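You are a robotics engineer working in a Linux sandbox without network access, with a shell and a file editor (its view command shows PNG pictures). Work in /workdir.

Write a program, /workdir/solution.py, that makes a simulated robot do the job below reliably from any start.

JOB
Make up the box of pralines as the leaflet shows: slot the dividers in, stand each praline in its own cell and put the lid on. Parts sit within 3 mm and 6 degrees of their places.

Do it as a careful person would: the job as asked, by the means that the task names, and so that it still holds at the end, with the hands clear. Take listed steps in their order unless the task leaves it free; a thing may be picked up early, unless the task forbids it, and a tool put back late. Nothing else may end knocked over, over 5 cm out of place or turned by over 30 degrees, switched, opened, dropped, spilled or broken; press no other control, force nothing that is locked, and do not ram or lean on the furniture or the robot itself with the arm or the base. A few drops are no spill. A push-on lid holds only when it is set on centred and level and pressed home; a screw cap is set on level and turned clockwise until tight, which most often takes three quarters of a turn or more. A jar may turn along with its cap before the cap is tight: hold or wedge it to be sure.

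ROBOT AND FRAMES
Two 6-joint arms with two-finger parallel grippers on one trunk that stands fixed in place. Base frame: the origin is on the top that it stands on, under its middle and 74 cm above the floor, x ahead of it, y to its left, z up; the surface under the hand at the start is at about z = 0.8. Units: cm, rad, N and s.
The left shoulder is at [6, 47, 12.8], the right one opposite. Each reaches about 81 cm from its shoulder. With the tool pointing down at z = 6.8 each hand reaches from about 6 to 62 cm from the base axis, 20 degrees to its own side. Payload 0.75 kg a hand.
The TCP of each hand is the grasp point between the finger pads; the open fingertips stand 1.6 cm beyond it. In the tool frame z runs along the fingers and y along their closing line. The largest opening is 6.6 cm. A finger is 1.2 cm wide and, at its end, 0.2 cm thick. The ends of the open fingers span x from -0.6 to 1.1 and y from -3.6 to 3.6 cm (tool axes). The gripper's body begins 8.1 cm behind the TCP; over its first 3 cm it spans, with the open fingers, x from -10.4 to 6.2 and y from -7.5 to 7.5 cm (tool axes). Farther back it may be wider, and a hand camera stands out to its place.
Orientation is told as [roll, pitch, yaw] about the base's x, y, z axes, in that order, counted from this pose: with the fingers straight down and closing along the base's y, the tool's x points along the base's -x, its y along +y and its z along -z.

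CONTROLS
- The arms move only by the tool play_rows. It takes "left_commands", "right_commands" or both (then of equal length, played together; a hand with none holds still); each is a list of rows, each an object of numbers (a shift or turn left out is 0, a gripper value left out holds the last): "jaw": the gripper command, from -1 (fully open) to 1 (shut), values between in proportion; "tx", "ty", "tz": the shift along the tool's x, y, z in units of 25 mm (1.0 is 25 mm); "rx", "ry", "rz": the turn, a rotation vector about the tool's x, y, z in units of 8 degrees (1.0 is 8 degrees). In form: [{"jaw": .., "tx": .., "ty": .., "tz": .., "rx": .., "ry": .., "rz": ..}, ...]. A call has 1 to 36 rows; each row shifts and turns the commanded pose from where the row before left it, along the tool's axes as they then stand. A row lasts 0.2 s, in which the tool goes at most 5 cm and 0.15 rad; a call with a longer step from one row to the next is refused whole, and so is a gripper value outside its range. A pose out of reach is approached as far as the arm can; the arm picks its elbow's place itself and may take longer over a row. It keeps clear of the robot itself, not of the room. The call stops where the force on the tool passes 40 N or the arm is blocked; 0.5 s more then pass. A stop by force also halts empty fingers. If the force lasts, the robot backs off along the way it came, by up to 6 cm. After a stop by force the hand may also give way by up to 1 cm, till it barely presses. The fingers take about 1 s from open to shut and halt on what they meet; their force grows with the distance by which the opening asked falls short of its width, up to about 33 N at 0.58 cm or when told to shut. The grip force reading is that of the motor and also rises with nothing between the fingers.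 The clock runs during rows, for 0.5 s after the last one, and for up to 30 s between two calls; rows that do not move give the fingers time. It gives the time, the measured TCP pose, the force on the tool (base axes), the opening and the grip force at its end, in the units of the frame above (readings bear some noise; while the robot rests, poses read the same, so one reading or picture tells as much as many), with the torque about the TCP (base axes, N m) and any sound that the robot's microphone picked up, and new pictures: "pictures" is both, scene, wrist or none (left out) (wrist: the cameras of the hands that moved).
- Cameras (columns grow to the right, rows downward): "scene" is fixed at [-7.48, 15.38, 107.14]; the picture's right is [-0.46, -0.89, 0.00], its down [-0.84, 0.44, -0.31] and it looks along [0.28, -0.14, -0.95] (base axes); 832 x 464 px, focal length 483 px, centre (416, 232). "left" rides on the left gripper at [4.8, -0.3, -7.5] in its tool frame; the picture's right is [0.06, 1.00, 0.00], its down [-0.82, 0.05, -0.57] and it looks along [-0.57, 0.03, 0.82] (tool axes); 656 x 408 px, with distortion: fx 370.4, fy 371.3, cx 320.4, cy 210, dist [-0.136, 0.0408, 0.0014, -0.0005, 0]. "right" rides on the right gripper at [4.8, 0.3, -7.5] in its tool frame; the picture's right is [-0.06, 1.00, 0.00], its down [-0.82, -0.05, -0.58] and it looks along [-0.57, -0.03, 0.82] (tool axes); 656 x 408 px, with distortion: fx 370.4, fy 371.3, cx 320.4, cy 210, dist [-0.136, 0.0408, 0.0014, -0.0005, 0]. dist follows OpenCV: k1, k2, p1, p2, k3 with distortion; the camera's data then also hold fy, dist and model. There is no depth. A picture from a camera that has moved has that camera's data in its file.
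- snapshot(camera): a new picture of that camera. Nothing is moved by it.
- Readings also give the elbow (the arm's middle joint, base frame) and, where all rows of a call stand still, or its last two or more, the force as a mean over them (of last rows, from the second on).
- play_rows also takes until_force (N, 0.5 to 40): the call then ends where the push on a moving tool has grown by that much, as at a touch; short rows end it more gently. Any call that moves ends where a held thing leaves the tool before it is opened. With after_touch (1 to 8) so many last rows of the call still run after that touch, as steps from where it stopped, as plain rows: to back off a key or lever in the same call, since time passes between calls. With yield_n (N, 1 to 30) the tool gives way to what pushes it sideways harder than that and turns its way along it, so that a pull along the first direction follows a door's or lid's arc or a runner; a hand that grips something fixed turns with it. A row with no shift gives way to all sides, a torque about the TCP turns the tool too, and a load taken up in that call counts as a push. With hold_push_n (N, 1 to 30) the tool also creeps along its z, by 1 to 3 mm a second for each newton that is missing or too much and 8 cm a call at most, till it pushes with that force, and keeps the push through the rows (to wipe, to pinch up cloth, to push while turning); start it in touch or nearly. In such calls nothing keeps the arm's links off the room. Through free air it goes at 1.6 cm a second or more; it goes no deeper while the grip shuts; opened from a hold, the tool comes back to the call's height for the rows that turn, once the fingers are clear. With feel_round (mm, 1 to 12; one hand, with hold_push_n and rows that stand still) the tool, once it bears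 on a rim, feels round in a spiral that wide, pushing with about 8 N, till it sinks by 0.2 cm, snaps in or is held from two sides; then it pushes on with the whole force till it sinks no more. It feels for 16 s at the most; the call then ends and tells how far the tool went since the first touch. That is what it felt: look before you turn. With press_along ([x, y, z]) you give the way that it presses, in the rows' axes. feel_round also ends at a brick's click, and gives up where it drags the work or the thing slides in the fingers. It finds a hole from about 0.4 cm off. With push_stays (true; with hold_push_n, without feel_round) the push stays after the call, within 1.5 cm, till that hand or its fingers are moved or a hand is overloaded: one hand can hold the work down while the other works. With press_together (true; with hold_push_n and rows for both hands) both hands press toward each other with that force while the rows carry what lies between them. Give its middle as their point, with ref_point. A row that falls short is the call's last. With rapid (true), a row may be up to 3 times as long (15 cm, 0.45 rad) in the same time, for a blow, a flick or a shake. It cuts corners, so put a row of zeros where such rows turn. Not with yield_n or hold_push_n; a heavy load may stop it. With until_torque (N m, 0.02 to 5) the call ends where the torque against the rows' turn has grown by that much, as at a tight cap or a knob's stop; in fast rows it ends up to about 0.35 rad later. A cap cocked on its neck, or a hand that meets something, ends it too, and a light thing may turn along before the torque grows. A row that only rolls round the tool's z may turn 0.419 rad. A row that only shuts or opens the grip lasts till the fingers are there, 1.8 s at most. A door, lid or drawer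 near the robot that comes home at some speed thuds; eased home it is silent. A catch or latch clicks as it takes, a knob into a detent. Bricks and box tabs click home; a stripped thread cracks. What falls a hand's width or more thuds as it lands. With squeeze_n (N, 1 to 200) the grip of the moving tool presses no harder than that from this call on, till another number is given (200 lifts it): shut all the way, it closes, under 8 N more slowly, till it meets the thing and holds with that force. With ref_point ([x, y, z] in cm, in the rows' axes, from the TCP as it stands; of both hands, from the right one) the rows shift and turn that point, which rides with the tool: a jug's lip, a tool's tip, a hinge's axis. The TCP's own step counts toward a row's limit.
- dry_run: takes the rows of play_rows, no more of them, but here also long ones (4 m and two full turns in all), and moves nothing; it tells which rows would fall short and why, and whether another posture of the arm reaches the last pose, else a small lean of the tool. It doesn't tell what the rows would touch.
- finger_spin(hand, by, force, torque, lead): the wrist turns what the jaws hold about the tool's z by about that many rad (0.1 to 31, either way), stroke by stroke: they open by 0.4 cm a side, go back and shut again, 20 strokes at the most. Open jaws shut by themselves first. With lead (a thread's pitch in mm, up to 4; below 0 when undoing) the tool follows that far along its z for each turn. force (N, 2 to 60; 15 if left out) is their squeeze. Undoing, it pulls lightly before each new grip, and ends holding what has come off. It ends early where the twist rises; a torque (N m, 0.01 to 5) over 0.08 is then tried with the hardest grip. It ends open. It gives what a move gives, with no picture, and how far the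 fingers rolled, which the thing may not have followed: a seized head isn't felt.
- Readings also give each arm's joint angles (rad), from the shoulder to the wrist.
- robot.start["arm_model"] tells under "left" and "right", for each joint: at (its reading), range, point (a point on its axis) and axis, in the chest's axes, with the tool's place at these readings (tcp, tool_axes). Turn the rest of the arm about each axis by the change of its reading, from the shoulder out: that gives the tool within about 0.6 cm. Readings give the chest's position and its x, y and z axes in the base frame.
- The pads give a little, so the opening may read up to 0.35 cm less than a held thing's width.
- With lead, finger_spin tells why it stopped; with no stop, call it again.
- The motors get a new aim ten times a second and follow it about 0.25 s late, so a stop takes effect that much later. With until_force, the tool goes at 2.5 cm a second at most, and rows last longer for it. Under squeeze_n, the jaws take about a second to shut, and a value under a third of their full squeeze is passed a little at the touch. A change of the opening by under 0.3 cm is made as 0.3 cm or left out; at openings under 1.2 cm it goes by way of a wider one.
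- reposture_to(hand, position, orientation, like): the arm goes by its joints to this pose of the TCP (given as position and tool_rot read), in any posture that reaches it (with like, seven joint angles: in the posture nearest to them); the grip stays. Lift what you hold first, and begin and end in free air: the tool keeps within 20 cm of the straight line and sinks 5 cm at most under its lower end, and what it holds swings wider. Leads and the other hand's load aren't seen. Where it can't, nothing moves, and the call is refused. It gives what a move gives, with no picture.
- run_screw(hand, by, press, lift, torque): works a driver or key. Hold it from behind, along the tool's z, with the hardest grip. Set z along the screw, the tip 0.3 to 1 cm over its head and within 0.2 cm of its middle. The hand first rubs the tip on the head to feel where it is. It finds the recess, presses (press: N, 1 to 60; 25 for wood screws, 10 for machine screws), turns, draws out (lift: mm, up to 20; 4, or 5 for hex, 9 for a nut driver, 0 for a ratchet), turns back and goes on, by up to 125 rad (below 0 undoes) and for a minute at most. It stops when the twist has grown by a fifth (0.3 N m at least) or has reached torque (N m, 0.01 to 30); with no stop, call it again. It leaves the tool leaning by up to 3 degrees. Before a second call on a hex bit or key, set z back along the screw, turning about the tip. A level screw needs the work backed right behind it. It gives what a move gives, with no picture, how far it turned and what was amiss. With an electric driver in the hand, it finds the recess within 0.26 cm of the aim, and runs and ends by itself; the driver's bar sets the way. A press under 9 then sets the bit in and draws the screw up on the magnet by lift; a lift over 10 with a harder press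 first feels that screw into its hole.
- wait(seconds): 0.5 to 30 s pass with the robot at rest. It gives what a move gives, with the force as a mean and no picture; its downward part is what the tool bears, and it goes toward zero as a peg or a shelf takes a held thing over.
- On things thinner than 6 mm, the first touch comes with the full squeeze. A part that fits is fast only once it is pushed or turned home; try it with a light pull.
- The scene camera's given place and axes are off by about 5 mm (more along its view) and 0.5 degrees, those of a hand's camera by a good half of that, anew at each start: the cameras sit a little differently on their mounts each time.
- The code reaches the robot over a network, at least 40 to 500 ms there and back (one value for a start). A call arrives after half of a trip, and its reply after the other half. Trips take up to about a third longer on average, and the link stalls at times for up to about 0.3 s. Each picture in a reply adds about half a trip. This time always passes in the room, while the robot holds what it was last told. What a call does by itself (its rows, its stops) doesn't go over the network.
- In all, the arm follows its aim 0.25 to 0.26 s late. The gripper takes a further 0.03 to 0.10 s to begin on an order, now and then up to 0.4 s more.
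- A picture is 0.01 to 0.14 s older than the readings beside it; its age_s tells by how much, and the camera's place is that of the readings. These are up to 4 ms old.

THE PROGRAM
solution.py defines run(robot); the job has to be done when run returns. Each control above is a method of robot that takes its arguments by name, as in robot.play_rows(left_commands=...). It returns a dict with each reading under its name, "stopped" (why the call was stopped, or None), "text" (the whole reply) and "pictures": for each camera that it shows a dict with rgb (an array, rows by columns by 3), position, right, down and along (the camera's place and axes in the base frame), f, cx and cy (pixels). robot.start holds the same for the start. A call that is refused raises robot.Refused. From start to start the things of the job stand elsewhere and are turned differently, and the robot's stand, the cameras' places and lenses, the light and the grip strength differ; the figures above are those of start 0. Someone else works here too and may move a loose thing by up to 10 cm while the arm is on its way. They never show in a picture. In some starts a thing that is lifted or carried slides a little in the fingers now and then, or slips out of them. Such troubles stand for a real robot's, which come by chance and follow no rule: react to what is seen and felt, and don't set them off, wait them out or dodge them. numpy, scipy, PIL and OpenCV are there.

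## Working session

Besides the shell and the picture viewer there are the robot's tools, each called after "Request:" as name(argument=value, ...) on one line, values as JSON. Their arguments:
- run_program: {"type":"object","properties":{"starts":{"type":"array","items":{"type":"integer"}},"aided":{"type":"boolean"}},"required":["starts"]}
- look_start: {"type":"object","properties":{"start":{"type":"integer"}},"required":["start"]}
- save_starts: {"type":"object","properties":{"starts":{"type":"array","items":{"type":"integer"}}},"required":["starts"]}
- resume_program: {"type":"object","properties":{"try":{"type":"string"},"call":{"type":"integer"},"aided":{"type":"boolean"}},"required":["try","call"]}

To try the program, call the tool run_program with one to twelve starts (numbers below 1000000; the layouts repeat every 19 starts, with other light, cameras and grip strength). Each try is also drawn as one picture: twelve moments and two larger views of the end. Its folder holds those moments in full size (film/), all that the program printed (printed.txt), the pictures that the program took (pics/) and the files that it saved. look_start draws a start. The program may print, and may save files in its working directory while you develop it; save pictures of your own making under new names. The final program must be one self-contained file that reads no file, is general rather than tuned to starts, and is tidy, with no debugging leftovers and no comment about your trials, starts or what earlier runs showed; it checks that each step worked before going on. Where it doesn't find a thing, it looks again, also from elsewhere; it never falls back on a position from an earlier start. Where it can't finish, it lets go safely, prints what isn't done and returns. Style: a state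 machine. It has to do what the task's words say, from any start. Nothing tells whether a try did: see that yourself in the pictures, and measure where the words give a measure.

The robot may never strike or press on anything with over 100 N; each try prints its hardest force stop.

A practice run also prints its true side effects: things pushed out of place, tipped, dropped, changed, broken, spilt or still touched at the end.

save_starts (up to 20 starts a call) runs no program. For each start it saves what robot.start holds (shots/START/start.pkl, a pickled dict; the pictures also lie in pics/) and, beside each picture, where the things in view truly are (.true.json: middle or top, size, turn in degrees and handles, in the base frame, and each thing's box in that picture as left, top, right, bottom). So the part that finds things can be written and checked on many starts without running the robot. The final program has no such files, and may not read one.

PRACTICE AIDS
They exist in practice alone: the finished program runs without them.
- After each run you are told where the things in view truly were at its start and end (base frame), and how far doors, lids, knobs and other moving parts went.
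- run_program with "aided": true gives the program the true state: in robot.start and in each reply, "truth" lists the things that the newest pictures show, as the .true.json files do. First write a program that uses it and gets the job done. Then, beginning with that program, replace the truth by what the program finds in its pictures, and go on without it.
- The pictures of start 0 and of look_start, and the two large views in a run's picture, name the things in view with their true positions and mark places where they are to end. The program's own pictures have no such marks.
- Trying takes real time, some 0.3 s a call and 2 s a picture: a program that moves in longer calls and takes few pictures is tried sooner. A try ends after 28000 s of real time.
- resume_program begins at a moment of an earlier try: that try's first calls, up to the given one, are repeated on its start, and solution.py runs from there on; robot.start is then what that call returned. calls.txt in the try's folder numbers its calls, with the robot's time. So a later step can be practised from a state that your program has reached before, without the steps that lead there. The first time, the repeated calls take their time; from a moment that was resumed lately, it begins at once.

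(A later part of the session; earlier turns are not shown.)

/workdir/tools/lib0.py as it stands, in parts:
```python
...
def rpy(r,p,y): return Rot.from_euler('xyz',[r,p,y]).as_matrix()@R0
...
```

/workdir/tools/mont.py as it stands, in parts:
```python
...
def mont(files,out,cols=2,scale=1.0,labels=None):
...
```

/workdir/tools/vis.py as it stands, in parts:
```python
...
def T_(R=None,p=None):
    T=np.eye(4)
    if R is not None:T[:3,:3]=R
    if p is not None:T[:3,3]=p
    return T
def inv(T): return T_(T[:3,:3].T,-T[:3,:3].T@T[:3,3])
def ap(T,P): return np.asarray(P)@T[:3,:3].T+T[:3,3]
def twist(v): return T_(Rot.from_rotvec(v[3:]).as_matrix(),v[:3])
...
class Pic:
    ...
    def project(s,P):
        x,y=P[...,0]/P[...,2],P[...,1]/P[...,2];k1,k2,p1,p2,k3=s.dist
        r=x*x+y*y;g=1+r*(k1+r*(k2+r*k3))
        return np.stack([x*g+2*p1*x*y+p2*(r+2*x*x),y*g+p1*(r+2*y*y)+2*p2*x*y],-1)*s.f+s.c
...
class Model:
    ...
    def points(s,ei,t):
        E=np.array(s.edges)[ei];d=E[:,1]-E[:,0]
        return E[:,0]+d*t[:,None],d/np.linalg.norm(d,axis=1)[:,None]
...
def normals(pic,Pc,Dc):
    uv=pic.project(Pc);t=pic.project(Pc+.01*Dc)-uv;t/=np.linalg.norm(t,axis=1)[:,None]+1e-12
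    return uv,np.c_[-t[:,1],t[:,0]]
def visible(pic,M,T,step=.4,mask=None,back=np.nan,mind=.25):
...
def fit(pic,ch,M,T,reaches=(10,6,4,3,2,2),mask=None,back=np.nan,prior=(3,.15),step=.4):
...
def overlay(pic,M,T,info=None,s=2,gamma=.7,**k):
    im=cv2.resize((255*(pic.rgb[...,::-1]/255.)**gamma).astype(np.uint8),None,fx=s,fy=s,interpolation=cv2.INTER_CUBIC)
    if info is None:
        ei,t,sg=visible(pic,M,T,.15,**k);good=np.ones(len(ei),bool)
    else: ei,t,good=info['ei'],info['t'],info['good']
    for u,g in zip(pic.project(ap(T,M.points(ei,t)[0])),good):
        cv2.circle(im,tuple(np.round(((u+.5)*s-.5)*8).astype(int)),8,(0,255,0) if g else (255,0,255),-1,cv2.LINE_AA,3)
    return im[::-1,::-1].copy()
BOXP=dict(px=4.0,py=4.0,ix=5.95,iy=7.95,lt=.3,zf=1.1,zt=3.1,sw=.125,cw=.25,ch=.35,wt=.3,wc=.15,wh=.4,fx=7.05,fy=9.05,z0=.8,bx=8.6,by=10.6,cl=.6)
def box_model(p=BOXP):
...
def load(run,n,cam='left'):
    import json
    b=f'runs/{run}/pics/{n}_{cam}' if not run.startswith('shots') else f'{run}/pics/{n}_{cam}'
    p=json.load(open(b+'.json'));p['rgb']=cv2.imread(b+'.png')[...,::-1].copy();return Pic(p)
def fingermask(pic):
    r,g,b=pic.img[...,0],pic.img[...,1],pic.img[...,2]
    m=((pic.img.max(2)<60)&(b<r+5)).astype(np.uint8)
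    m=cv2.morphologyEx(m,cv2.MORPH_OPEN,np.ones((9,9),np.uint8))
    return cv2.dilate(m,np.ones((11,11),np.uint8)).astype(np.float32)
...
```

```bash
cd /workdir; cat tools/vis.py; cat t5.py; cat solution.py; cat tools/mont.py tools/crop.py
```

```text
import numpy as np, cv2
from scipy.spatial.transform import Rotation as Rot
def T_(R=None,p=None):
    T=np.eye(4)
    if R is not None:T[:3,:3]=R
    if p is not None:T[:3,3]=p
    return T
def inv(T): return T_(T[:3,:3].T,-T[:3,:3].T@T[:3,3])
def ap(T,P): return np.asarray(P)@T[:3,:3].T+T[:3,3]
def twist(v): return T_(Rot.from_rotvec(v[3:]).as_matrix(),v[:3])
def untwist(T): return np.r_[T[:3,3],Rot.from_matrix(T[:3,:3]).as_rotvec()]
class Pic:
    def __init__(s,p):
        s.rgb=p['rgb'];s.h,s.w=s.rgb.shape[:2]
        s.f=np.array([p['f'],p.get('fy',p['f'])]);s.c=np.array([p['cx'],p['cy']])-0.5;s.dist=np.array(p.get('dist',np.zeros(5)),float)
        s.T=T_(Rot.from_matrix(np.c_[p['right'],p['down'],p['along']]).as_matrix(),p['position'])
        s.img=cv2.GaussianBlur(s.rgb.astype(np.float32),(0,0),0.7)
    def project(s,P):
        x,y=P[...,0]/P[...,2],P[...,1]/P[...,2];k1,k2,p1,p2,k3=s.dist
        r=x*x+y*y;g=1+r*(k1+r*(k2+r*k3))
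        return np.stack([x*g+2*p1*x*y+p2*(r+2*x*x),y*g+p1*(r+2*y*y)+2*p2*x*y],-1)*s.f+s.c
    def rays(s,uv):
        uv=np.asarray(uv,float);d=np.concatenate([(uv-s.c)/s.f,np.ones(uv.shape[:-1]+(1,))],-1)
        for i in range(8): d[...,:2]+=(uv-s.project(d))/s.f
        return d
def sample(ch,uv):
    uv=np.asarray(uv,np.float32);sh=uv.shape[:-1]
    from scipy.ndimage import map_coordinates
    return map_coordinates(ch,[uv[...,1].ravel(),uv[...,0].ravel()],order=1,mode='nearest').reshape(sh)
class Model:
    def __init__(s): s.faces=[];s.edges=[];s.tones=[];s.owner=[]
    def solid(s,A,B,tone,top=None,use=True):
        A,B=np.array(A,float),np.array(B,float);c=(A.mean(0)+B.mean(0))/2;n=len(A)
        F=[A[:3],B[:3]]+[np.array([A[i],A[(i+1)%n],B[i]]) for i in range(n)]
        pl=np.tile([0,0,1.,1e6],(10,1));tn=np.full(10,float(tone))
        for k,f in enumerate(F):
            m=np.cross(f[1]-f[0],f[2]-f[0]);m/=np.linalg.norm(m)
            if m@(f[0]-c)<0:m=-m
            pl[k]=np.r_[m,m@f[0]]
            if top is not None and m[2]>.9:tn[k]=top
        if use:
            for i in range(n): s.edges+=[(A[i],A[(i+1)%n]),(B[i],B[(i+1)%n]),(A[i],B[i])];s.owner+=[len(s.faces)]*3
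        s.faces.append(pl);s.tones.append(tn)
    def block(s,x0,x1,y0,y1,z0,z1,tone,**k):
        r=[(x0,y0),(x1,y0),(x1,y1),(x0,y1)]
        s.solid([p+(z0,) for p in r],[p+(z1,) for p in r],tone,**k)
    def plate(s,along,outline,t0,t1,tone,**k):
        f=(lambda u,z,t:(u,t,z)) if along=='x' else (lambda u,z,t:(t,u,z))
        s.solid([f(u,z,t0) for u,z in outline],[f(u,z,t1) for u,z in outline],tone,**k)
    def cast(s,o,d,back=np.nan):
        F=np.array(s.faces,np.float32);num=F[...,3]-F[...,:3]@o.astype(np.float32);den=(d.astype(np.float32)@F[...,:3].reshape(-1,3).T).reshape(len(d),len(F),-1)
        den[np.abs(den)<1e-9]=1e-9
        t=num/den;tin=np.where(den<0,t,-1e9);k=tin.argmax(2);tn=tin.max(2);tf=np.where(den>0,t,1e9).min(2)
        tn[(tn>tf)|(tn<0)]=np.inf;m=tn.argmin(1);i=np.arange(len(d));dep=tn[i,m]
        return dep,np.where(np.isfinite(dep),np.array(s.tones)[m,k[i,m]],back)
    def points(s,ei,t):
        E=np.array(s.edges)[ei];d=E[:,1]-E[:,0]
        return E[:,0]+d*t[:,None],d/np.linalg.norm(d,axis=1)[:,None]
    def spread(s,step=.4):
        ei=[];t=[]
        for i,(a,b) in enumerate(s.edges):
            n=max(1,int(np.linalg.norm(b-a)/step));ei+=[i]*n;t+=list((np.arange(n)+.5)/n)
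        return np.array(ei),np.array(t)
def normals(pic,Pc,Dc):
    uv=pic.project(Pc);t=pic.project(Pc+.01*Dc)-uv;t/=np.linalg.norm(t,axis=1)[:,None]+1e-12
    return uv,np.c_[-t[:,1],t[:,0]]
def visible(pic,M,T,step=.4,mask=None,back=np.nan,mind=.25):
    ei,t=M.spread(step);P,D=M.points(ei,t);Pc=ap(T,P)
    ok=(Pc[:,2]>1)&(np.abs(Pc[:,0])<1.15*Pc[:,2])&(np.abs(Pc[:,1])<.75*Pc[:,2])
    ei,t,P,D,Pc=ei[ok],t[ok],P[ok],D[ok],Pc[ok]
    uv,n=normals(pic,Pc,D@T[:3,:3].T)
    ok=(uv>3).all(1)&(uv[:,0]<pic.w-4)&(uv[:,1]<pic.h-4)
    if mask is not None: ok&=sample(mask,uv)<.5
    ei,t,P,Pc,uv,n=ei[ok],t[ok],P[ok],Pc[ok],uv[ok],n[ok]
    Ti=inv(T);o=Ti[:3,3]
    cast=lambda k:M.cast(o,pic.rays(uv+k*n)@Ti[:3,:3].T,back)
    (d1,a),(d2,b)=cast(-.15),cast(.15)
    ok=(np.abs(np.minimum(d1,d2)-Pc[:,2])<.12)&(np.abs(a-b)>mind)
    ei,t,uv,n,a,b=ei[ok],t[ok],uv[ok],n[ok],a[ok],b[ok]
    ok=(np.abs(cast(-1.8)[1]-a)<mind)&(np.abs(cast(1.8)[1]-b)<mind)
    return ei[ok],t[ok],np.sign(b-a)[ok]
def search(ch,uv,n,reach,minstep=4):
    s=np.arange(-reach-1,reach+1.01,.5)
    pr=sample(ch,uv[:,None]+s[None,:,None]*n[:,None])
    g=(pr[:,2:]-pr[:,:-2]);s=s[1:-1]
    pk=np.zeros_like(g,bool);pk[:,1:-1]=(g[:,1:-1]>=g[:,2:])&(g[:,1:-1]>g[:,:-2])
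    sc=np.where(pk,np.sqrt(np.maximum(g,0))*np.exp(-.5*(s/reach)**2),0);k=np.clip(sc.argmax(1),1,len(s)-2);i=np.arange(len(k))
    a,b,c=g[i,k-1],g[i,k],g[i,k+1]
    off=s[k]+.5*np.clip(.5*(a-c)/np.minimum(a-2*b+c,-1e-6),-1,1)
    return off,np.where((sc.max(1)>0)&(b>minstep),b,0)
def fit(pic,ch,M,T,reaches=(10,6,4,3,2,2),mask=None,back=np.nan,prior=(3,.15),step=.4):
    T0=T.copy()
    for it,reach in enumerate(reaches):
        if it%2==0:
            ei,t,sg=visible(pic,M,T,step,mask,back);P,D=M.points(ei,t)
        for rep in range(2):
            uv,n=normals(pic,ap(T,P),D@T[:3,:3].T);n=n*sg[:,None]
            off,st=search(ch,uv,n,reach);q=uv+off[:,None]*n;w0=np.minimum(st/15,1)
            for k in range(4):
                Pc=ap(T,P);u=pic.project(Pc);r=((q-u)*n).sum(1)
                Jm=np.stack([((pic.project(ap(twist(e*1e-4),Pc))-u)*n).sum(1)/1e-4 for e in np.eye(6)],1)
                w=w0/(1+(r/(reach*.2))**2)
                W=np.diag(np.r_[[prior[0]**-2]*3,[prior[1]**-2]*3])
                H=Jm.T@(Jm*w[:,None])+W
                T=twist(np.linalg.solve(H,Jm.T@(w*r)-W@untwist(T@inv(T0))))@T
    good=(st>0)&(np.abs(r)<1)
    return T,dict(ei=ei,t=t,q=q,n=n,r=r,w=w0,good=good,H=H)
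def overlay(pic,M,T,info=None,s=2,gamma=.7,**k):
    im=cv2.resize((255*(pic.rgb[...,::-1]/255.)**gamma).astype(np.uint8),None,fx=s,fy=s,interpolation=cv2.INTER_CUBIC)
    if info is None:
        ei,t,sg=visible(pic,M,T,.15,**k);good=np.ones(len(ei),bool)
    else: ei,t,good=info['ei'],info['t'],info['good']
    for u,g in zip(pic.project(ap(T,M.points(ei,t)[0])),good):
        cv2.circle(im,tuple(np.round(((u+.5)*s-.5)*8).astype(int)),8,(0,255,0) if g else (255,0,255),-1,cv2.LINE_AA,3)
    return im[::-1,::-1].copy()
BOXP=dict(px=4.0,py=4.0,ix=5.95,iy=7.95,lt=.3,zf=1.1,zt=3.1,sw=.125,cw=.25,ch=.35,wt=.3,wc=.15,wh=.4,fx=7.05,fy=9.05,z0=.8,bx=8.6,by=10.6,cl=.6)
def box_model(p=BOXP):
    g=type('P',(),p);M=Model()
    for along,n,pitch,half,inner in(('x',3,g.px,g.ix,g.iy),('y',4,g.py,g.iy,g.ix)):
        for sd in(-1,1):
            for i in range(n):
                a,b=(i-n/2)*pitch,(i+1-n/2)*pitch
                L=[(a+g.cw,g.zt),(a+g.sw,g.zt-g.ch),(a+g.sw,g.zf)] if i else [(-half,g.zt),(-half,g.zf)]
                R=[(b-g.sw,g.zf),(b-g.sw,g.zt-g.ch),(b-g.cw,g.zt)] if i<n-1 else [(half,g.zf),(half,g.zt)]
                M.plate(along,L+R,sd*inner,sd*(inner+g.lt),1.)
            o=inner+g.lt;h=half+g.lt+g.wt
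            M.plate('y' if along=='x' else 'x',[(sd*o,g.zf),(sd*(o+g.wt),g.zf),(sd*(o+g.wt),g.zt-g.wh),(sd*(o+g.wt-g.wc),g.zt),(sd*o,g.zt)],-h,h,0.,use=False)
    M.block(-g.fx,g.fx,-g.fy,g.fy,g.z0,g.zf,0.)
    M.block(-g.bx,g.bx,-g.by,g.by,0,g.z0,.7,use=False)
    for sd in(-1,1):
        M.block(sd*(g.fx+.05),sd*(g.bx-.3),-g.fy*.62,g.fy*.62,g.z0,g.z0+.35,np.nan,use=False)
        M.block(-g.fx*.62,g.fx*.62,sd*(g.fy+.05),sd*(g.by-.3),g.z0,g.z0+.35,np.nan,use=False)
    return M
def load(run,n,cam='left'):
    import json
    b=f'runs/{run}/pics/{n}_{cam}' if not run.startswith('shots') else f'{run}/pics/{n}_{cam}'
    p=json.load(open(b+'.json'));p['rgb']=cv2.imread(b+'.png')[...,::-1].copy();return Pic(p)
def fingermask(pic):
    r,g,b=pic.img[...,0],pic.img[...,1],pic.img[...,2]
    m=((pic.img.max(2)<60)&(b<r+5)).astype(np.uint8)
    m=cv2.morphologyEx(m,cv2.MORPH_OPEN,np.ones((9,9),np.uint8))
    return cv2.dilate(m,np.ones((11,11),np.uint8)).astype(np.float32)
def bundle(views,make,P,free,chan,rounds=4,first=(20,14,10,6,4,3,2,2),mask=None,verbose=True,**kw):
    from scipy.optimize import least_squares
    P=dict(P);Ts=[T for _,T in views];pics=[p for p,_ in views]
    chs=[chan(p) for p in pics];ms=[mask(p) if mask else None for p in pics]
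    for rd in range(rounds):
        M=make(P);infos=[]
        for i,p in enumerate(pics):
            Ts[i],inf=fit(p,chs[i],M,Ts[i],first if rd==0 else (5,3,3),ms[i],step=.2,**kw);infos.append(inf)
        cache={}
        def res(x):
            key=x[:len(free)].tobytes()
            if key not in cache:
                Q=dict(P);Q.update(zip(free,x));Mx=make(Q);cache[key]=[Mx.points(inf['ei'],inf['t'])[0] for inf in infos]
            out=[(x[:len(free)]-[P[k] for k in free])*1.0]
            for i,(p,inf) in enumerate(zip(pics,infos)):
                T=twist(x[len(free)+6*i:len(free)+6*i+6])@Ts[i]
                out.append(((inf['q']-p.project(ap(T,cache[key][i])))*inf['n']).sum(1)*inf['w'])
            return np.concatenate(out)
        s=least_squares(res,np.r_[[P[k] for k in free],np.zeros(6*len(pics))],loss='cauchy',f_scale=.5 if rd>1 else 1.5,max_nfev=15,x_scale='jac',diff_step=None)
        P.update(zip(free,map(float,s.x)))
        Ts=[twist(s.x[len(free)+6*i:len(free)+6*i+6])@Ts[i] for i in range(len(pics))]
        if verbose:print(rd,'med',np.median(np.abs(s.fun)).round(3),{k:round(P[k],3) for k in free})
    return P,Ts,infos
RACKP=dict(sp=2.8,L=8.2,S=6.2,th=.1,z0=.8,zt=2.6,pitch=4.,sw=.15,cw=.27,ch=.4,nd=.95,bx=6.9,by=4.5,ri=3.5,ro=4.5,rz=1.5)
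def rack_model(p=RACKP):
    g=type('P',(),p);M=Model()
    for k in range(5):
        x=(k-2)*g.sp
        if k<2:
            for i in range(4):
                a,b=(i-2)*g.pitch,(i-1)*g.pitch
                L=[(a+g.cw,g.zt),(a+g.sw,g.zt-g.ch),(a+g.sw,g.z0)] if i else [(-g.L,g.zt),(-g.L,g.z0)]
                R=[(b-g.sw,g.z0),(b-g.sw,g.zt-g.ch),(b-g.cw,g.zt)] if i<3 else [(g.L,g.z0),(g.L,g.zt)]
                M.plate('y',L+R,x-g.th,x+g.th,.7,top=1.)
            M.block(x-g.th,x+g.th,-5,5,g.z0,g.zt-g.nd,.7,use=False)
        else: M.block(x-g.th,x+g.th,-g.S,g.S,g.z0,g.zt,.7,top=1.)
    M.block(-g.bx,g.bx,-g.by,g.by,0,g.z0,.6,use=False)
    for sd in(-1,1): M.block(-g.bx,g.bx,sd*g.ri,sd*g.ro,g.z0,g.rz,.6,use=False)
    return M
import sys,pickle,glob; sys.path.insert(0,'tools')
from vis import *; from mont import *
from scipy.optimize import least_squares
from scipy.sparse import lil_matrix
np.set_printoptions(suppress=True,linewidth=200,precision=3)
cams=pickle.load(open('v/cams.pkl','rb'))
# lines: inner (x,y at z=1.2; x,y at z=-3), outer (same), tip (y,z at x=-.4; y,z at x=.4)
x0=np.array([-.7,.07,-3.0,.85, .55,.05,1.9,.5, 0,1.55,0,1.62])
def segs(x):
    return np.array([[[x[0],x[1],1.2],[x[2],x[3],-3]],[[x[4],x[5],1.2],[x[6],x[7],-3]],[[-.35,x[8],x[9]],[.35,x[10],x[11]]]])
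TS=[np.linspace(0,1,24),np.linspace(0,.8,18),np.linspace(0.1,.9,6)]
def pts(x,w):
    S=segs(x);P=np.concatenate([s[0]+t[:,None]*(s[1]-s[0]) for s,t in zip(S,TS)]);D=np.concatenate([np.tile((s[1]-s[0])*k,(len(t),1)) for s,t,k in zip(S,TS,(-1,1,1))])
    P=P+[0,w/2,0];m=np.array([1,-1,1]);return np.r_[P,P*m],np.r_[D,-D*m]
def proj(pic,C,x,w):
    P,D=pts(x,w);Ti=inv(C);return normals(pic,ap(Ti,P),D@Ti[:3,:3].T)
def pose(c,v): return T_(Rot.from_rotvec(v[3:]).as_matrix()@c['N'][:3,:3],c['N'][:3,3]+v[:3])
for c in cams:
    c['ch']=[p.img.mean(2) for p,w in c['pics']]
    p,w=c['pics'][0];ch=np.log(cv2.GaussianBlur(c['ch'][0],(0,0),2)+10);best=None
    g=np.arange(-.9,.91,.1);G=np.stack(np.meshgrid(g,g,g),-1).reshape(-1,3)
    P,D=pts(x0,w);uv,n=proj(p,c['N'],x0,w)
    U=p.project((P[None]-c['N'][:3,3]-G[:,None])@c['N'][:3,:3])
    sc=(sample(ch,U+3*n)-sample(ch,U-3*n)).mean(1)
    c['v']=np.r_[G[np.abs(sc).argmax()],0,0,0];c['sg']=np.sign(sc[np.abs(sc).argmax()])
print([c['sg'] for c in cams][:5]);sg=cams[0]['sg']
x=x0.copy()
for reach in(14,10,6,4,3,2,2):
    for c in cams:
        c['m']=[]
        for (p,w),ch in zip(c['pics'],c['ch']):
            uv,n=proj(p,pose(c,c['v']),x,w);n=n*sg;off,st=search(ch,uv,n,reach)
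            ok=(uv>3).all(1)&(uv[:,0]<652)&(uv[:,1]<404)
            c['m'].append((uv+off[:,None]*n,n,np.minimum(st/10,1)*ok*(1 if w<6 or len(c['pics'])==1 else .6)))
    def res(z):
        out=[];pc={}
        for i,c in enumerate(cams):
            v=z[12+6*i:18+6*i];Ci=inv(pose(c,v));out.append(v/np.r_[.3,.3,.3,.005,.005,.005]*1.0)
            for (p,w),(q,n,wt) in zip(c['pics'],c['m']):
                if w not in pc:pc[w]=pts(z[:12],w)[0]
                out.append(((q-p.project(ap(Ci,pc[w])))*n).sum(1)*wt)
        return np.concatenate(out)
    z=np.r_[x,np.concatenate([c['v'] for c in cams])];N=len(res(z));rows=np.concatenate([[i]*(6+96*len(c['pics'])) for i,c in enumerate(cams)])
    pri=np.concatenate([[1]*6+[0]*96*len(c['pics']) for c in cams])>0
    for it in range(5):
        r=res(z);Jm=np.zeros((N,len(z)))
        for k in range(12): d=z.copy();d[k]+=1e-5;Jm[:,k]=(res(d)-r)/1e-5
        for k in range(6): d=z.copy();d[12+k::6]+=1e-5;Jm[np.arange(N),12+6*rows+k]=(res(d)-r)/1e-5
        wt=np.where(pri,1,1/(1+(r/(reach*.2))**2))
        z=z-np.linalg.solve(Jm.T@(Jm*wt[:,None])+1e-3*np.eye(len(z)),Jm.T@(wt*r))
    x=z[:12]
    for i,c in enumerate(cams):c['v']=z[12+6*i:18+6*i]
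    print(reach,np.median(np.abs(r[r!=0])).round(3),x)
V=np.array([c['v'] for c in cams]);V[:,3:]=np.degrees(V[:,3:])
print(V[:16]);print('L',V[0::2].mean(0),V[0::2].std(0));print('R',V[1::2].mean(0),V[1::2].std(0))
R=[((q-p.project(ap(inv(pose(c,c['v'])),pts(x,w)[0])))*n).sum(1) for c in cams[:16] for (p,w),(q,n,wt) in zip(c['pics'][:3],c['m'][:3])]
np.set_printoptions(precision=1,linewidth=250)
for k in range(3):print(np.median(R[k::3],0)[::2])
pickle.dump({c['name']:pose(c,c['v']) for c in cams},open('v/he.pkl','wb'))
import numpy as np, pickle, json
from scipy.spatial.transform import Rotation as Rot
R0=np.diag([-1.,1,-1])
def rpy(r,p,y): return Rot.from_euler('xyz',[r,p,y]).as_matrix()@R0
def to_rpy(R): return Rot.from_matrix(R@R0).as_euler('xyz')
def rows_between(p0,Ra,p1,Rb,step=2.5,turn=0.12):
    rv=Rot.from_matrix(Ra.T@Rb).as_rotvec()
    n=int(max(1,np.ceil(np.linalg.norm(p1-p0)/step),np.ceil(np.linalg.norm(rv)/turn)))
    rows=[];R=Ra.copy()
    for i in range(n):
        t=R.T@((p1-p0)/n)/2.5; r=rv/n/np.radians(8)
        rows.append(dict(tx=t[0],ty=t[1],tz=t[2],rx=r[0],ry=r[1],rz=r[2]))
        R=R@Rot.from_rotvec(rv/n).as_matrix()
    return [{k:float(v) for k,v in r.items()} for r in rows]
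class Arm:
    def __init__(s,robot,name):
        s.robot=robot;s.name=name;s.read(robot.start);s.cp=s.p.copy();s.cR=s.R.copy()
    def read(s,r):
        s.last=r
        s.p=np.array(r[s.name+'_position']);s.R=rpy(*r[s.name+'_tool_rot'])
    def play(s,rows,**k):
        r=s.robot.play_rows(**{s.name+'_commands':rows},**k);s.read(r);return r
    def go(s,p,R=None,step=2.5,hold=0,**k):
        p=np.array(p,float);R=s.cR if R is None else R
        rows=rows_between(s.cp,s.cR,p,R,step)+[{}]*hold
        while len(rows)>36:
            s.play(rows[:36]);rows=rows[36:]
        r=s.play(rows,**k);s.cp=p;s.cR=R
        s.rep('go');return r
    def rep(s,tag):
        r=s.last
        print(tag,s.name,'t',r['clock'],'cmd',s.cp.round(2),'err',(s.p-s.cp).round(2),'rot',np.degrees(Rot.from_matrix(s.R@s.cR.T).as_rotvec()).round(2),'F',r[s.name+'_wrist_force'],'open',r[s.name+'_opening'],r[s.name+'_grip_force'],'stop',r['stopped'])
def run(robot):
    L=Arm(robot,'left');Rr=Arm(robot,'right')
    L.rep=lambda t:None; Rr.rep=lambda t:None
    log=[]
    t=[t for t in robot.start['truth'] if 'long' in t['name']] if isinstance(robot.start['truth'],list) else None
    rk=np.array(min(x['centre'] for x in t))+[5.6,0,-1.7];bx=rk+[4.5,-26,0]
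    def snap(a,tag):
        r=robot.snapshot(camera=a.name if a else 'scene');p=dict(list(r['pictures'].values())[0]);
        log.append(dict(tag=tag,cam=a.name if a else 'scene',pic=p,truth=r.get('truth'),read={k:v for k,v in (a or L).last.items() if k not in('pictures','truth')},cp=(a or L).cp.copy(),cR=(a or L).cR.copy()))
    def view(a,p,yaw,pitch,tag):
        R=Rot.from_euler('z',yaw).as_matrix()@rpy(0,pitch,0);p=np.array(p,float)
        sh=np.array([6,47 if a is L else -47,12.8])
        for i in range(40):
            w=p-20*R[:,2]-sh
            if np.linalg.norm(w)<59: break
            p[:2]-=w[:2]/np.linalg.norm(w[:2])*.7
        a.go(p,R,step=3.5,hold=1);snap(a,tag)
    def fingers(a):
        for j in(0,.6):
            a.play([{'jaw':j},{}]);snap(a,'fing')
        a.play([{'jaw':-1}])
    x=bx[0]
    view(Rr,[x-3,-32,26],0,0.35,'over');fingers(Rr)
    view(L,[x+2,36,26],0,0.2,'over');fingers(L)
    view(Rr,[x+6,-45,26],0,0.35,'over');snap(None,'scene')
    view(L,rk+[6,2,16],0,0,'lid')
    view(L,rk+[-6,0,14],0,0,'rack')
    view(L,rk+[-3,0,9],-np.pi/2,0,'rack')
    view(L,rk+[3,0,6],-np.pi/2,0,'rack')
    view(L,rk+[0,0,12],-np.pi/2,0.3,'rack')
    view(L,bx+[0,3,8],-np.pi/2,0,'box')
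    view(L,bx+[0,5,18],-np.pi/2,0,'box')
    view(L,bx+[0,3,12],-np.pi/2,-0.35,'box')
    view(L,bx+[-3,3,12],-np.pi/4,0,'box')
    view(L,bx+[-3,0,8],0,0,'box')
    view(L,bx+[-3,4,16],0,0.35,'box')
    view(L,bx+[-3,-3,12],np.pi/4,0,'box')
    view(L,bx+[-3,0,22],0,0.1,'box')
    view(L,[x-5,40,26],0,0.2,'over')
    view(Rr,[x+4,-15,24],0,0.1,'over')
    view(Rr,[x-10,-12,24],0,0.4,'over')
    view(Rr,bx+[-7,-6,14],0.3,0,'box')
    view(Rr,bx+[-3,-8,10],np.pi/2,0,'box')
    view(Rr,bx+[-3,-14,18],np.pi/2,0,'box')
    view(Rr,bx+[0,-4,10],np.pi/2,-.35,'box')
    view(Rr,bx+[-5,-5,12],np.pi/4,-.15,'box')
    view(Rr,bx+[-6,-20,10],0.3,0,'near')
    view(Rr,bx+[-4,-32,9],0,0,'near')
    view(Rr,bx+[8,-32,9],0,0,'near')
    pickle.dump(({k:v for k,v in robot.start.items()},rk,log),open('log.pkl','wb'))
import cv2,sys,numpy as np
def mont(files,out,cols=2,scale=1.0,labels=None):
    ims=[]
    for i,f in enumerate(files):
        im=cv2.imread(f) if isinstance(f,str) else f.copy()
        if scale!=1: im=cv2.resize(im,None,fx=scale,fy=scale,interpolation=cv2.INTER_CUBIC if scale>1 else cv2.INTER_AREA)
        if labels: cv2.putText(im,str(labels[i]),(4,16),0,0.5,(0,255,255),1)
        ims.append(im)
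    h=max(i.shape[0] for i in ims); w=max(i.shape[1] for i in ims)
    rows=(len(ims)+cols-1)//cols
    M=np.zeros((rows*h,cols*w,3),np.uint8)
    for i,im in enumerate(ims):
        M[i//cols*h:i//cols*h+im.shape[0],i%cols*w:i%cols*w+im.shape[1]]=im
    cv2.imwrite(out,M)
import cv2,numpy as np
def crop(im,x0,y0,x1,y1,s=6,gamma=1.0,grid=10):
    if isinstance(im,str): im=cv2.imread(im)
    c=im[y0:y1,x0:x1]
    c=cv2.resize(c,None,fx=s,fy=s,interpolation=cv2.INTER_CUBIC)
    if gamma!=1: c=(255*(c/255.)**gamma).astype(np.uint8)
    c=np.ascontiguousarray(c)
    if grid:
        for x in range((x0+grid-1)//grid*grid,x1,grid):
            X=int((x-x0+.5)*s); cv2.line(c,(X,0),(X,6),(255,255,255),1)
            if x%(2*grid)==0: cv2.putText(c,str(x),(X-12,18),0,0.4,(255,255,255),1)
        for y in range((y0+grid-1)//grid*grid,y1,grid):
            Y=int((y-y0+.5)*s); cv2.line(c,(0,Y),(6,Y),(255,255,255),1)
            if y%(2*grid)==0: cv2.putText(c,str(y),(8,Y+4),0,0.4,(255,255,255),1)
    return c
```

View /workdir/start0/pics/000_scene.png

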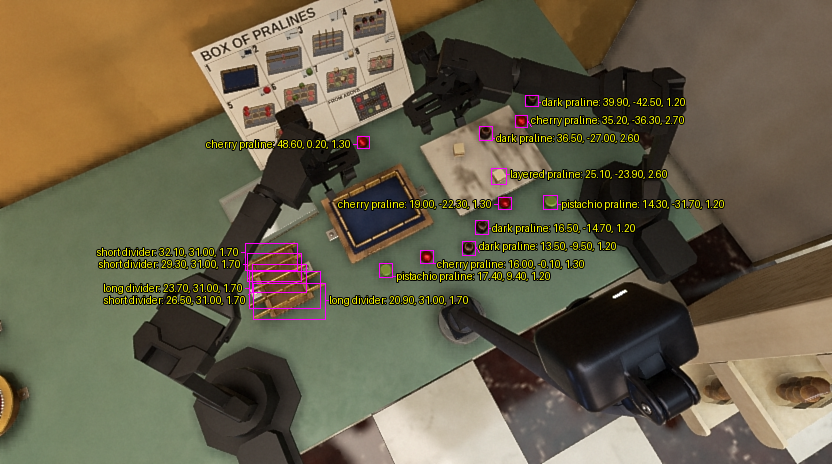

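```bash
cd /workdir; cat > t6.py <<'E'
import sys,pickle; sys.path.insert(0,'tools')
from vis import *; from mont import *
st,rk,log=pickle.load(open(sys.argv[1],'rb'))
print(rk,[ (i,l['tag'],l['cam']) for i,l in enumerate(log)])
idx=list(map(int,sys.argv[2].split(',')))
mont([log[i]['pic']['rgb'][::-1,::-1,::-1] if log[i]['cam']!='scene' else log[i]['pic']['rgb'][...,::-1] for i in idx],'v/a.png',cols=int(sys.argv[3]),scale=float(sys.argv[4]),labels=idx)
E
ls runs; python3 t6.py runs/005_start20/log.pkl 0,3,6,8,9,11,13,14,17,20,22,23,24,29,30 3 0.8
```

```text
002_start1
003_start0
004_start0
005_start20
005_start21
005_start24
005_start26
005_start27
005_start28
005_start31
005_start35
[16.5 26.   0. ] [(0, 'over', 'right'), (1, 'fing', 'right'), (2, 'fing', 'right'), (3, 'over', 'left'), (4, 'fing', 'left'), (5, 'fing', 'left'), (6, 'over', 'right'), (7, 'scene', 'scene'), (8, 'lid', 'left'), (9, 'rack', 'left'), (10, 'rack', 'left'), (11, 'rack', 'left'), (12, 'rack', 'left'), (13, 'box', 'left'), (14, 'box', 'left'), (15, 'box', 'left'), (16, 'box', 'left'), (17, 'box', 'left'), (18, 'box', 'left'), (19, 'box', 'left'), (20, 'box', 'left'), (21, 'over', 'left'), (22, 'over', 'right'), (23, 'over', 'right'), (24, 'box', 'right'), (25, 'box', 'right'), (26, 'box', 'right'), (27, 'box', 'right'), (28, 'box', 'right'), (29, 'near', 'right'), (30, 'near', 'right'), (31, 'near', 'right')]
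```

View /workdir/v/a.png

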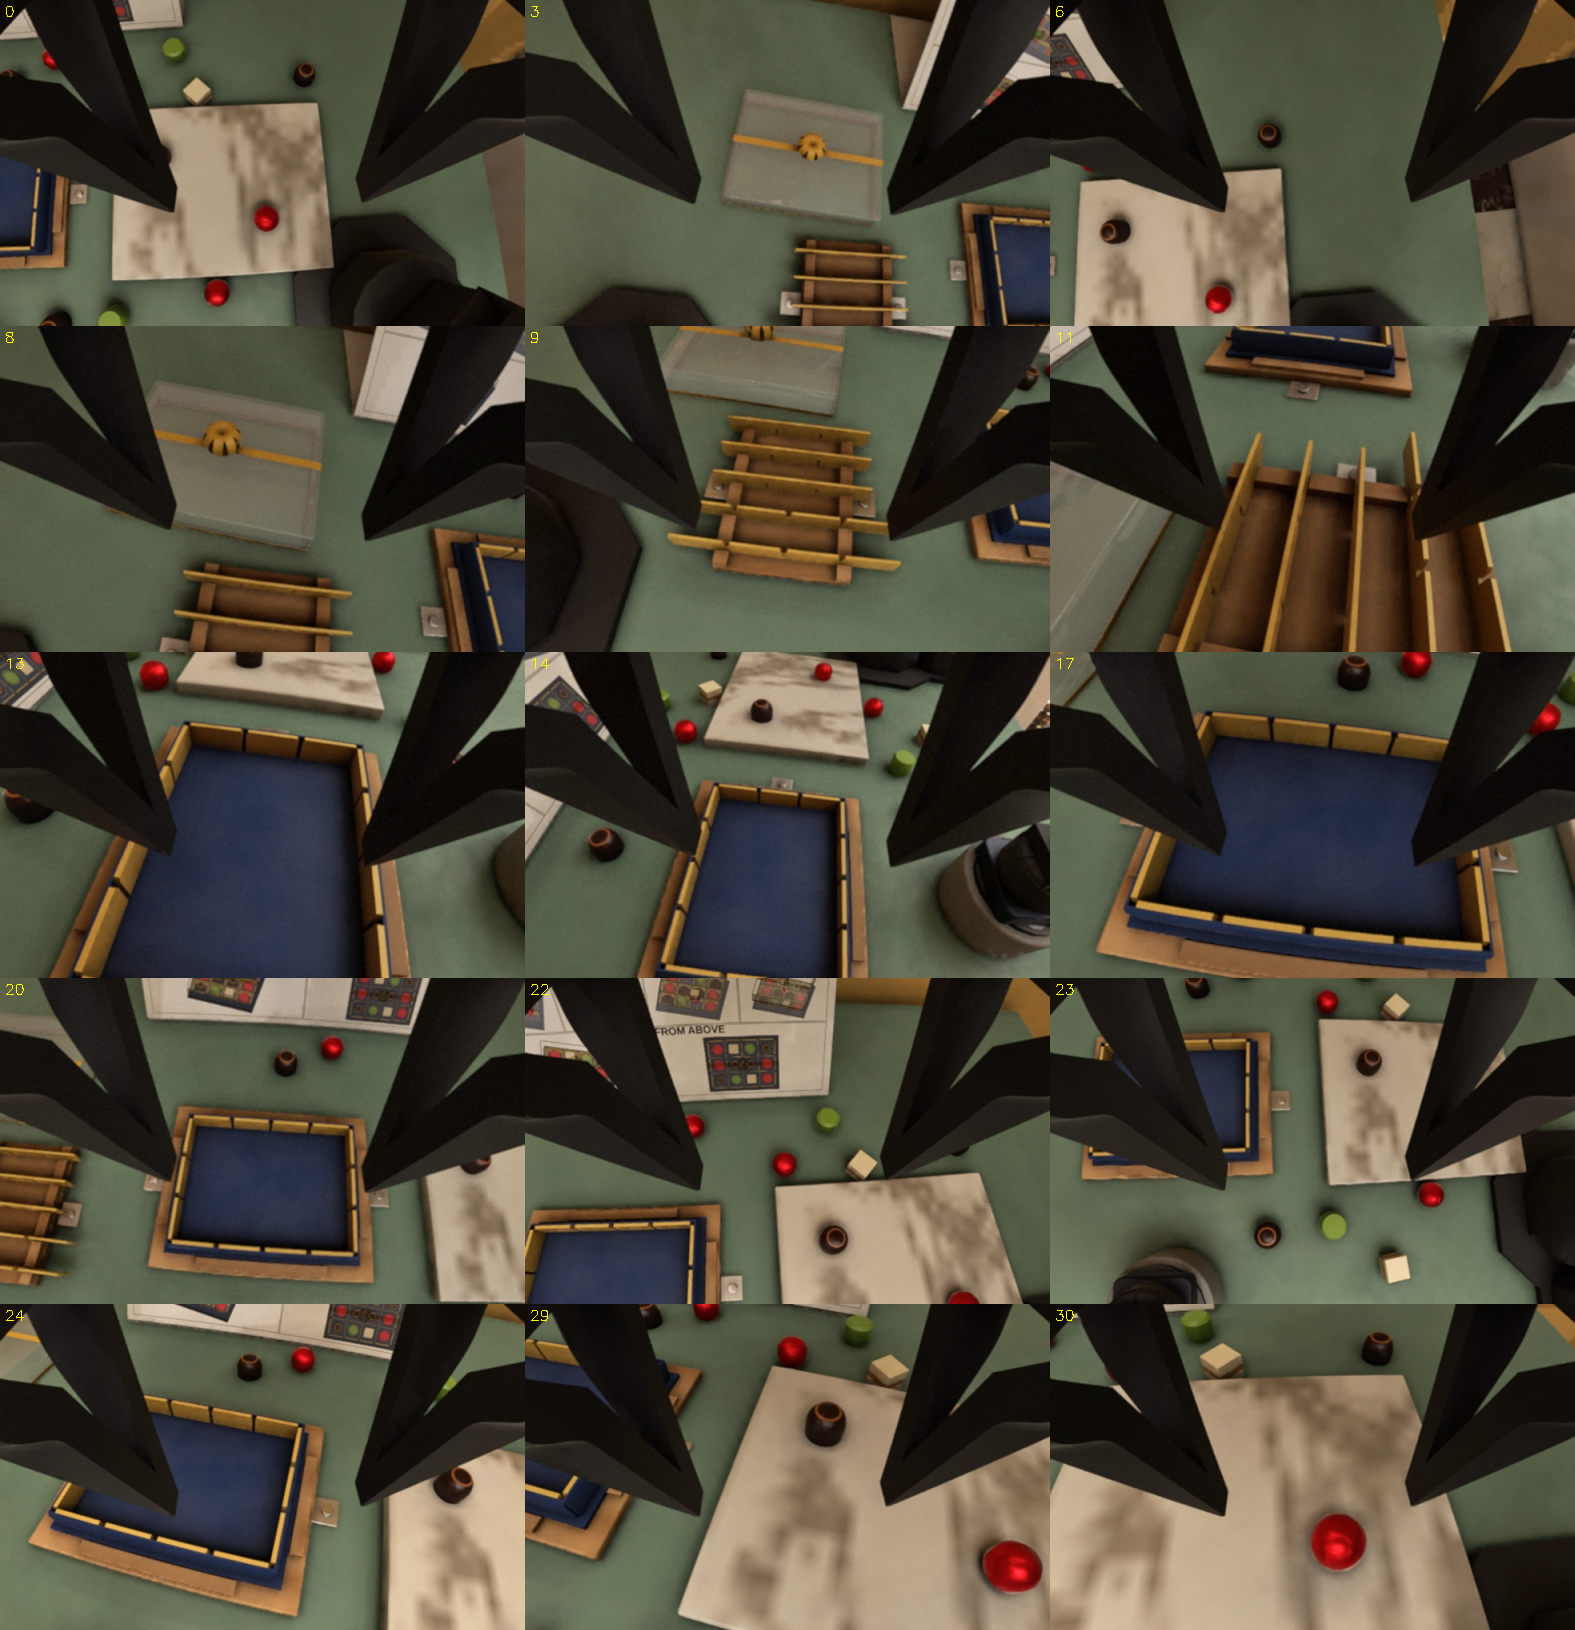

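```bash
cd /workdir; cat >> tools/vis.py <<'E'
BOXP.update(ix=5.96,iy=7.96,lt=.32,zf=1.2,zt=2.98,sw=.157,cw=.27,ch=.41,fx=7.05,fy=9.04,z0=.8)
def coarse(pic,ch,M,T,span=2.5,mask=None,back=np.nan,scales=(-1.2,-.6,0,.6,1.2),rolls=(-.04,0,.04)):
    ei,t,sg=visible(pic,M,T,.5,None,back);P,D=M.points(ei,t)
    if len(P)<10: return T,0
    g=cv2.GaussianBlur(ch,(0,0),1.3);gx,gy=cv2.Sobel(g,cv2.CV_32F,1,0),cv2.Sobel(g,cv2.CV_32F,0,1);m=np.hypot(gx,gy)+25
    gx,gy=gx/m,gy/m
    if mask is not None: gx*=1-mask;gy*=1-mask
    gx,gy=np.pad(gx,1),np.pad(gy,1)
    Pc=ap(T,P);uv,n=normals(pic,Pc,D@T[:3,:3].T);n=(n*sg[:,None]).astype(np.float32)
    dep=np.median(Pc[:,2]);st=dep/370*2.5
    a=np.arange(-span,span+1e-6,st);G=np.stack(np.meshgrid(a,a),-1).reshape(-1,2)
    best=(-1,None);c=P.mean(0)
    for dz in scales:
        for r in rolls:
            T1=T@T_(None,c)@twist(np.r_[0,0,dz,0,0,r])@T_(None,-c);Pc=ap(T1,P);u=pic.project(Pc)
            ux=(pic.project(Pc+T[:3,0]*.5)-pic.project(Pc-T[:3,0]*.5));uy=(pic.project(Pc+T[:3,1]*.5)-pic.project(Pc-T[:3,1]*.5))
            U=pic.project(Pc[None]+(G@T[:3,:2].T)[:,None]).round().astype(int)+1
            x,y=np.clip(U[...,0],0,pic.w+1),np.clip(U[...,1],0,pic.h+1)
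            sc=(gx[y,x]*n[:,0]+gy[y,x]*n[:,1]).mean(1);k=sc.argmax()
            if sc[k]>best[0]:best=(sc[k],T_(None,T[:3,:2]@G[k])@T1)
    return best[1],best[0]
E
cat > t7.py <<'E'
import sys,pickle,glob,time; sys.path.insert(0,'tools')
from vis import *; from mont import *; from lib0 import *
np.set_printoptions(suppress=True,linewidth=200,precision=2)
he=pickle.load(open('v/he.pkl','rb'))
M=box_model();out={}
for f in sorted(glob.glob('runs/005_*/log.pkl')):
    st,rk,log=pickle.load(open(f,'rb'));n=f.split('start')[1].split('/')[0]
    bx=rk+[4.5,-26,0];out[n]=[];ims=[]
    for i,l in enumerate(log):
        if l['tag']!='box':continue
        c=l['cam'];pic=Pic(l['pic']);Tt=T_(rpy(*l['read'][c+'_tool_rot']),l['read'][c+'_position'])
        T=inv(Tt@he[n+c])@T_(None,bx);ch=pic.img[...,0];mk=fingermask(pic)
        t0=time.time();T,sc=coarse(pic,ch,M,T,mask=mk)
        T,inf=fit(pic,ch,M,T,(8,6,4,3,2,2),mk)
        Tm=T_(None,bx)@inv(T)@inv(he[n+c])
        print(n,i,c[0],round(sc,2),inf['good'].mean().round(2),len(inf['good']),'dp',Tm[:3,3]-Tt[:3,3],'dr',np.degrees(Rot.from_matrix(Tm[:3,:3]@Tt[:3,:3].T).as_rotvec()),round(time.time()-t0,1))
        out[n].append(dict(i=i,cam=c,T=T,Tm=Tm,Tt=Tt,q=np.array(l['read'][c+'_joint angles']),good=inf['good'].mean(),H=inf['H']))
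        ims.append(overlay(pic,M,T,inf,s=1))
    out[n]=(({k:v for k,v in st.items() if k!='pictures'}),bx,out[n])
    if n=='20':mont(ims,'v/a.png',cols=4,scale=.7)
pickle.dump(out,open('v/boxpose.pkl','wb'))
E
python3 t7.py > v/t7.txt; head -54 v/t7.txt
```

```text
20 13 l 0.18 0.44 147 dp [-0.06 -0.42 -0.74] dr [-0.06  6.64  1.1 ] 0.4
20 14 l 0.34 0.95 187 dp [-0.94  0.13  0.28] dr [-3.92  4.72  1.45] 0.3
20 15 l 0.31 0.44 128 dp [-1.41 -1.18 -0.74] dr [-1.49 -5.03  2.36] 0.2
20 16 l 0.38 0.87 176 dp [-0.79  0.04  0.4 ] dr [-3.45  5.28  2.31] 0.3
20 17 l 0.2 0.62 178 dp [-0.92 -0.21 -0.35] dr [-3.04  1.36  2.65] 0.5
20 18 l 0.43 0.94 231 dp [-0.54 -0.31  1.03] dr [-4.44  5.07  2.35] 0.3
20 19 l 0.37 0.91 202 dp [-0.64 -0.02  0.5 ] dr [-3.17  5.37  1.56] 0.3
20 20 l 0.56 0.95 303 dp [-0.82  0.05  0.61] dr [-3.52  5.08  0.37] 0.2
20 24 r 0.53 0.97 217 dp [ 0.72 -1.33 -0.05] dr [-3.3   1.1  -1.67] 0.2
20 25 r 0.38 0.97 207 dp [ 0.68 -1.31 -0.05] dr [-3.24  1.65 -1.83] 0.3
20 26 r 0.52 0.98 194 dp [ 0.61 -1.28 -0.05] dr [-3.15  1.92 -1.69] 0.2
20 27 r 0.37 0.76 132 dp [ 1.08 -1.82 -1.33] dr [1.12 4.12 0.81] 0.2
20 28 r 0.38 0.94 152 dp [ 0.77 -1.33 -0.23] dr [-3.03  1.19 -2.08] 0.2
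21 13 l 0.23 0.44 155 dp [ 0.27 -0.04 -0.76] dr [1.45 5.37 2.69] 0.4
21 14 l 0.42 0.95 218 dp [-0.35  0.49  0.19] dr [-3.08  4.42  2.99] 0.2
21 15 l 0.32 0.32 153 dp [-0.95  0.1  -0.28] dr [-1.73 -2.49  3.04] 0.2
21 16 l 0.36 0.83 192 dp [-0.39  0.49  0.25] dr [-2.64  4.36  3.71] 0.3
21 17 l 0.21 0.67 169 dp [-0.6   0.86 -0.05] dr [-3.71  2.07  2.56] 0.6
21 18 l 0.48 0.93 236 dp [-0.2   0.17  0.78] dr [-3.03  4.26  2.98] 0.3
21 19 l 0.29 0.93 165 dp [-0.24  0.39  0.39] dr [-2.32  4.59  3.51] 0.3
21 20 l 0.56 0.96 309 dp [-0.33  0.49  0.46] dr [-2.54  4.43  2.02] 0.2
21 24 r 0.49 0.96 159 dp [ 0.1  -0.57 -0.08] dr [-0.29  2.78 -0.11] 0.2
21 25 r 0.33 0.93 163 dp [ 0.18 -0.64 -0.  ] dr [ 0.01  3.17 -0.53] 0.4
21 26 r 0.48 0.93 174 dp [ 0.2  -0.56 -0.01] dr [ 0.11  3.58 -0.27] 0.2
21 27 r 0.32 0.95 86 dp [ 0.21 -0.66 -0.04] dr [ 0.33  2.64 -0.31] 0.2
21 28 r 0.35 0.96 120 dp [ 0.11 -0.64 -0.33] dr [-0.27  2.38 -0.54] 0.2
24 13 l 0.4 0.95 152 dp [ 0.22  0.65 -0.04] dr [ 1.43  1.31 -0.08] 0.3
24 14 l 0.58 0.95 255 dp [ 0.28  0.7  -0.07] dr [ 1.48  1.2  -0.08] 0.2
24 15 l 0.41 0.98 128 dp [ 0.18  0.61 -0.26] dr [ 1.24  1.31 -0.42] 0.2
24 16 l 0.46 0.94 196 dp [ 0.27  0.72 -0.04] dr [ 1.35  1.05 -0.16] 0.3
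24 17 l 0.34 0.94 145 dp [ 0.24  0.65 -0.01] dr [ 1.29  1.04 -0.21] 0.4
24 18 l 0.52 0.93 223 dp [0.22 0.66 0.08] dr [ 1.01  1.11 -0.6 ] 0.3
24 19 l 0.4 0.94 161 dp [ 0.29  0.62 -0.02] dr [1.35 0.93 0.1 ] 0.3
24 20 l 0.63 0.9 206 dp [ 0.29  0.63 -0.04] dr [ 1.43  0.97 -0.22] 0.2
24 24 r 0.49 0.94 192 dp [ 0.25  0.5  -0.1 ] dr [-0.89 -3.32  3.79] 0.3
24 25 r 0.24 0.93 186 dp [ 0.29  0.4  -0.07] dr [-1.13 -2.94  4.15] 0.3
24 26 r 0.42 0.9 211 dp [ 0.53  0.24 -0.07] dr [-1.68 -2.69  3.63] 0.2
24 27 r 0.21 0.49 140 dp [ 0.48 -1.02 -1.27] dr [-0.81 -2.97  4.73] 0.2
24 28 r 0.31 0.93 153 dp [ 0.08  0.53 -0.11] dr [-0.89 -3.72  4.31] 0.3
26 13 l 0.24 0.95 137 dp [ 0.47  0.5  -0.17] dr [ 3.38 -0.92 -1.86] 0.3
26 14 l 0.45 0.93 268 dp [ 0.45  0.54 -0.24] dr [ 3.36 -1.21 -1.09] 0.2
26 15 l 0.29 0.99 102 dp [ 0.12  0.43 -0.61] dr [ 3.04 -0.63 -2.37] 0.2
26 16 l 0.43 0.89 199 dp [ 0.49  0.49 -0.18] dr [ 3.19 -1.25 -1.66] 0.3
26 17 l 0.18 0.73 119 dp [ 0.2  -0.04 -0.42] dr [ 4.79 -3.2  -0.01] 0.5
26 18 l 0.48 0.92 237 dp [ 0.36  0.54 -0.27] dr [ 3.3  -0.6  -1.78] 0.3
26 19 l 0.36 0.93 146 dp [ 0.54  0.37 -0.2 ] dr [ 3.17 -1.42 -1.39] 0.3
26 20 l 0.46 0.98 223 dp [ 0.29  0.63 -0.29] dr [ 2.84 -1.71 -0.86] 0.2
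26 24 r 0.51 0.95 171 dp [-0.68  0.44 -0.31] dr [1.75 0.29 1.92] 0.2
26 25 r 0.37 0.91 174 dp [-0.48  0.36 -0.21] dr [1.8  0.51 1.75] 0.3
26 26 r 0.51 0.93 147 dp [-0.43  0.42 -0.17] dr [1.63 0.49 1.82] 0.2
26 27 r 0.27 0.97 76 dp [-0.42  0.32 -0.03] dr [ 1.81 -0.65  1.44] 0.2
26 28 r 0.49 0.96 148 dp [-0.62  0.38 -0.29] dr [ 1.62 -0.18  1.89] 0.2
27 13 l 0.25 0.55 132 dp [-0.05  0.57 -1.02] dr [ 0.04 -4.29 -0.84] 0.3
27 14 l 0.52 0.97 279 dp [ 0.51  0.2  -0.39] dr [ 3.6  -3.14 -1.57] 0.3
```

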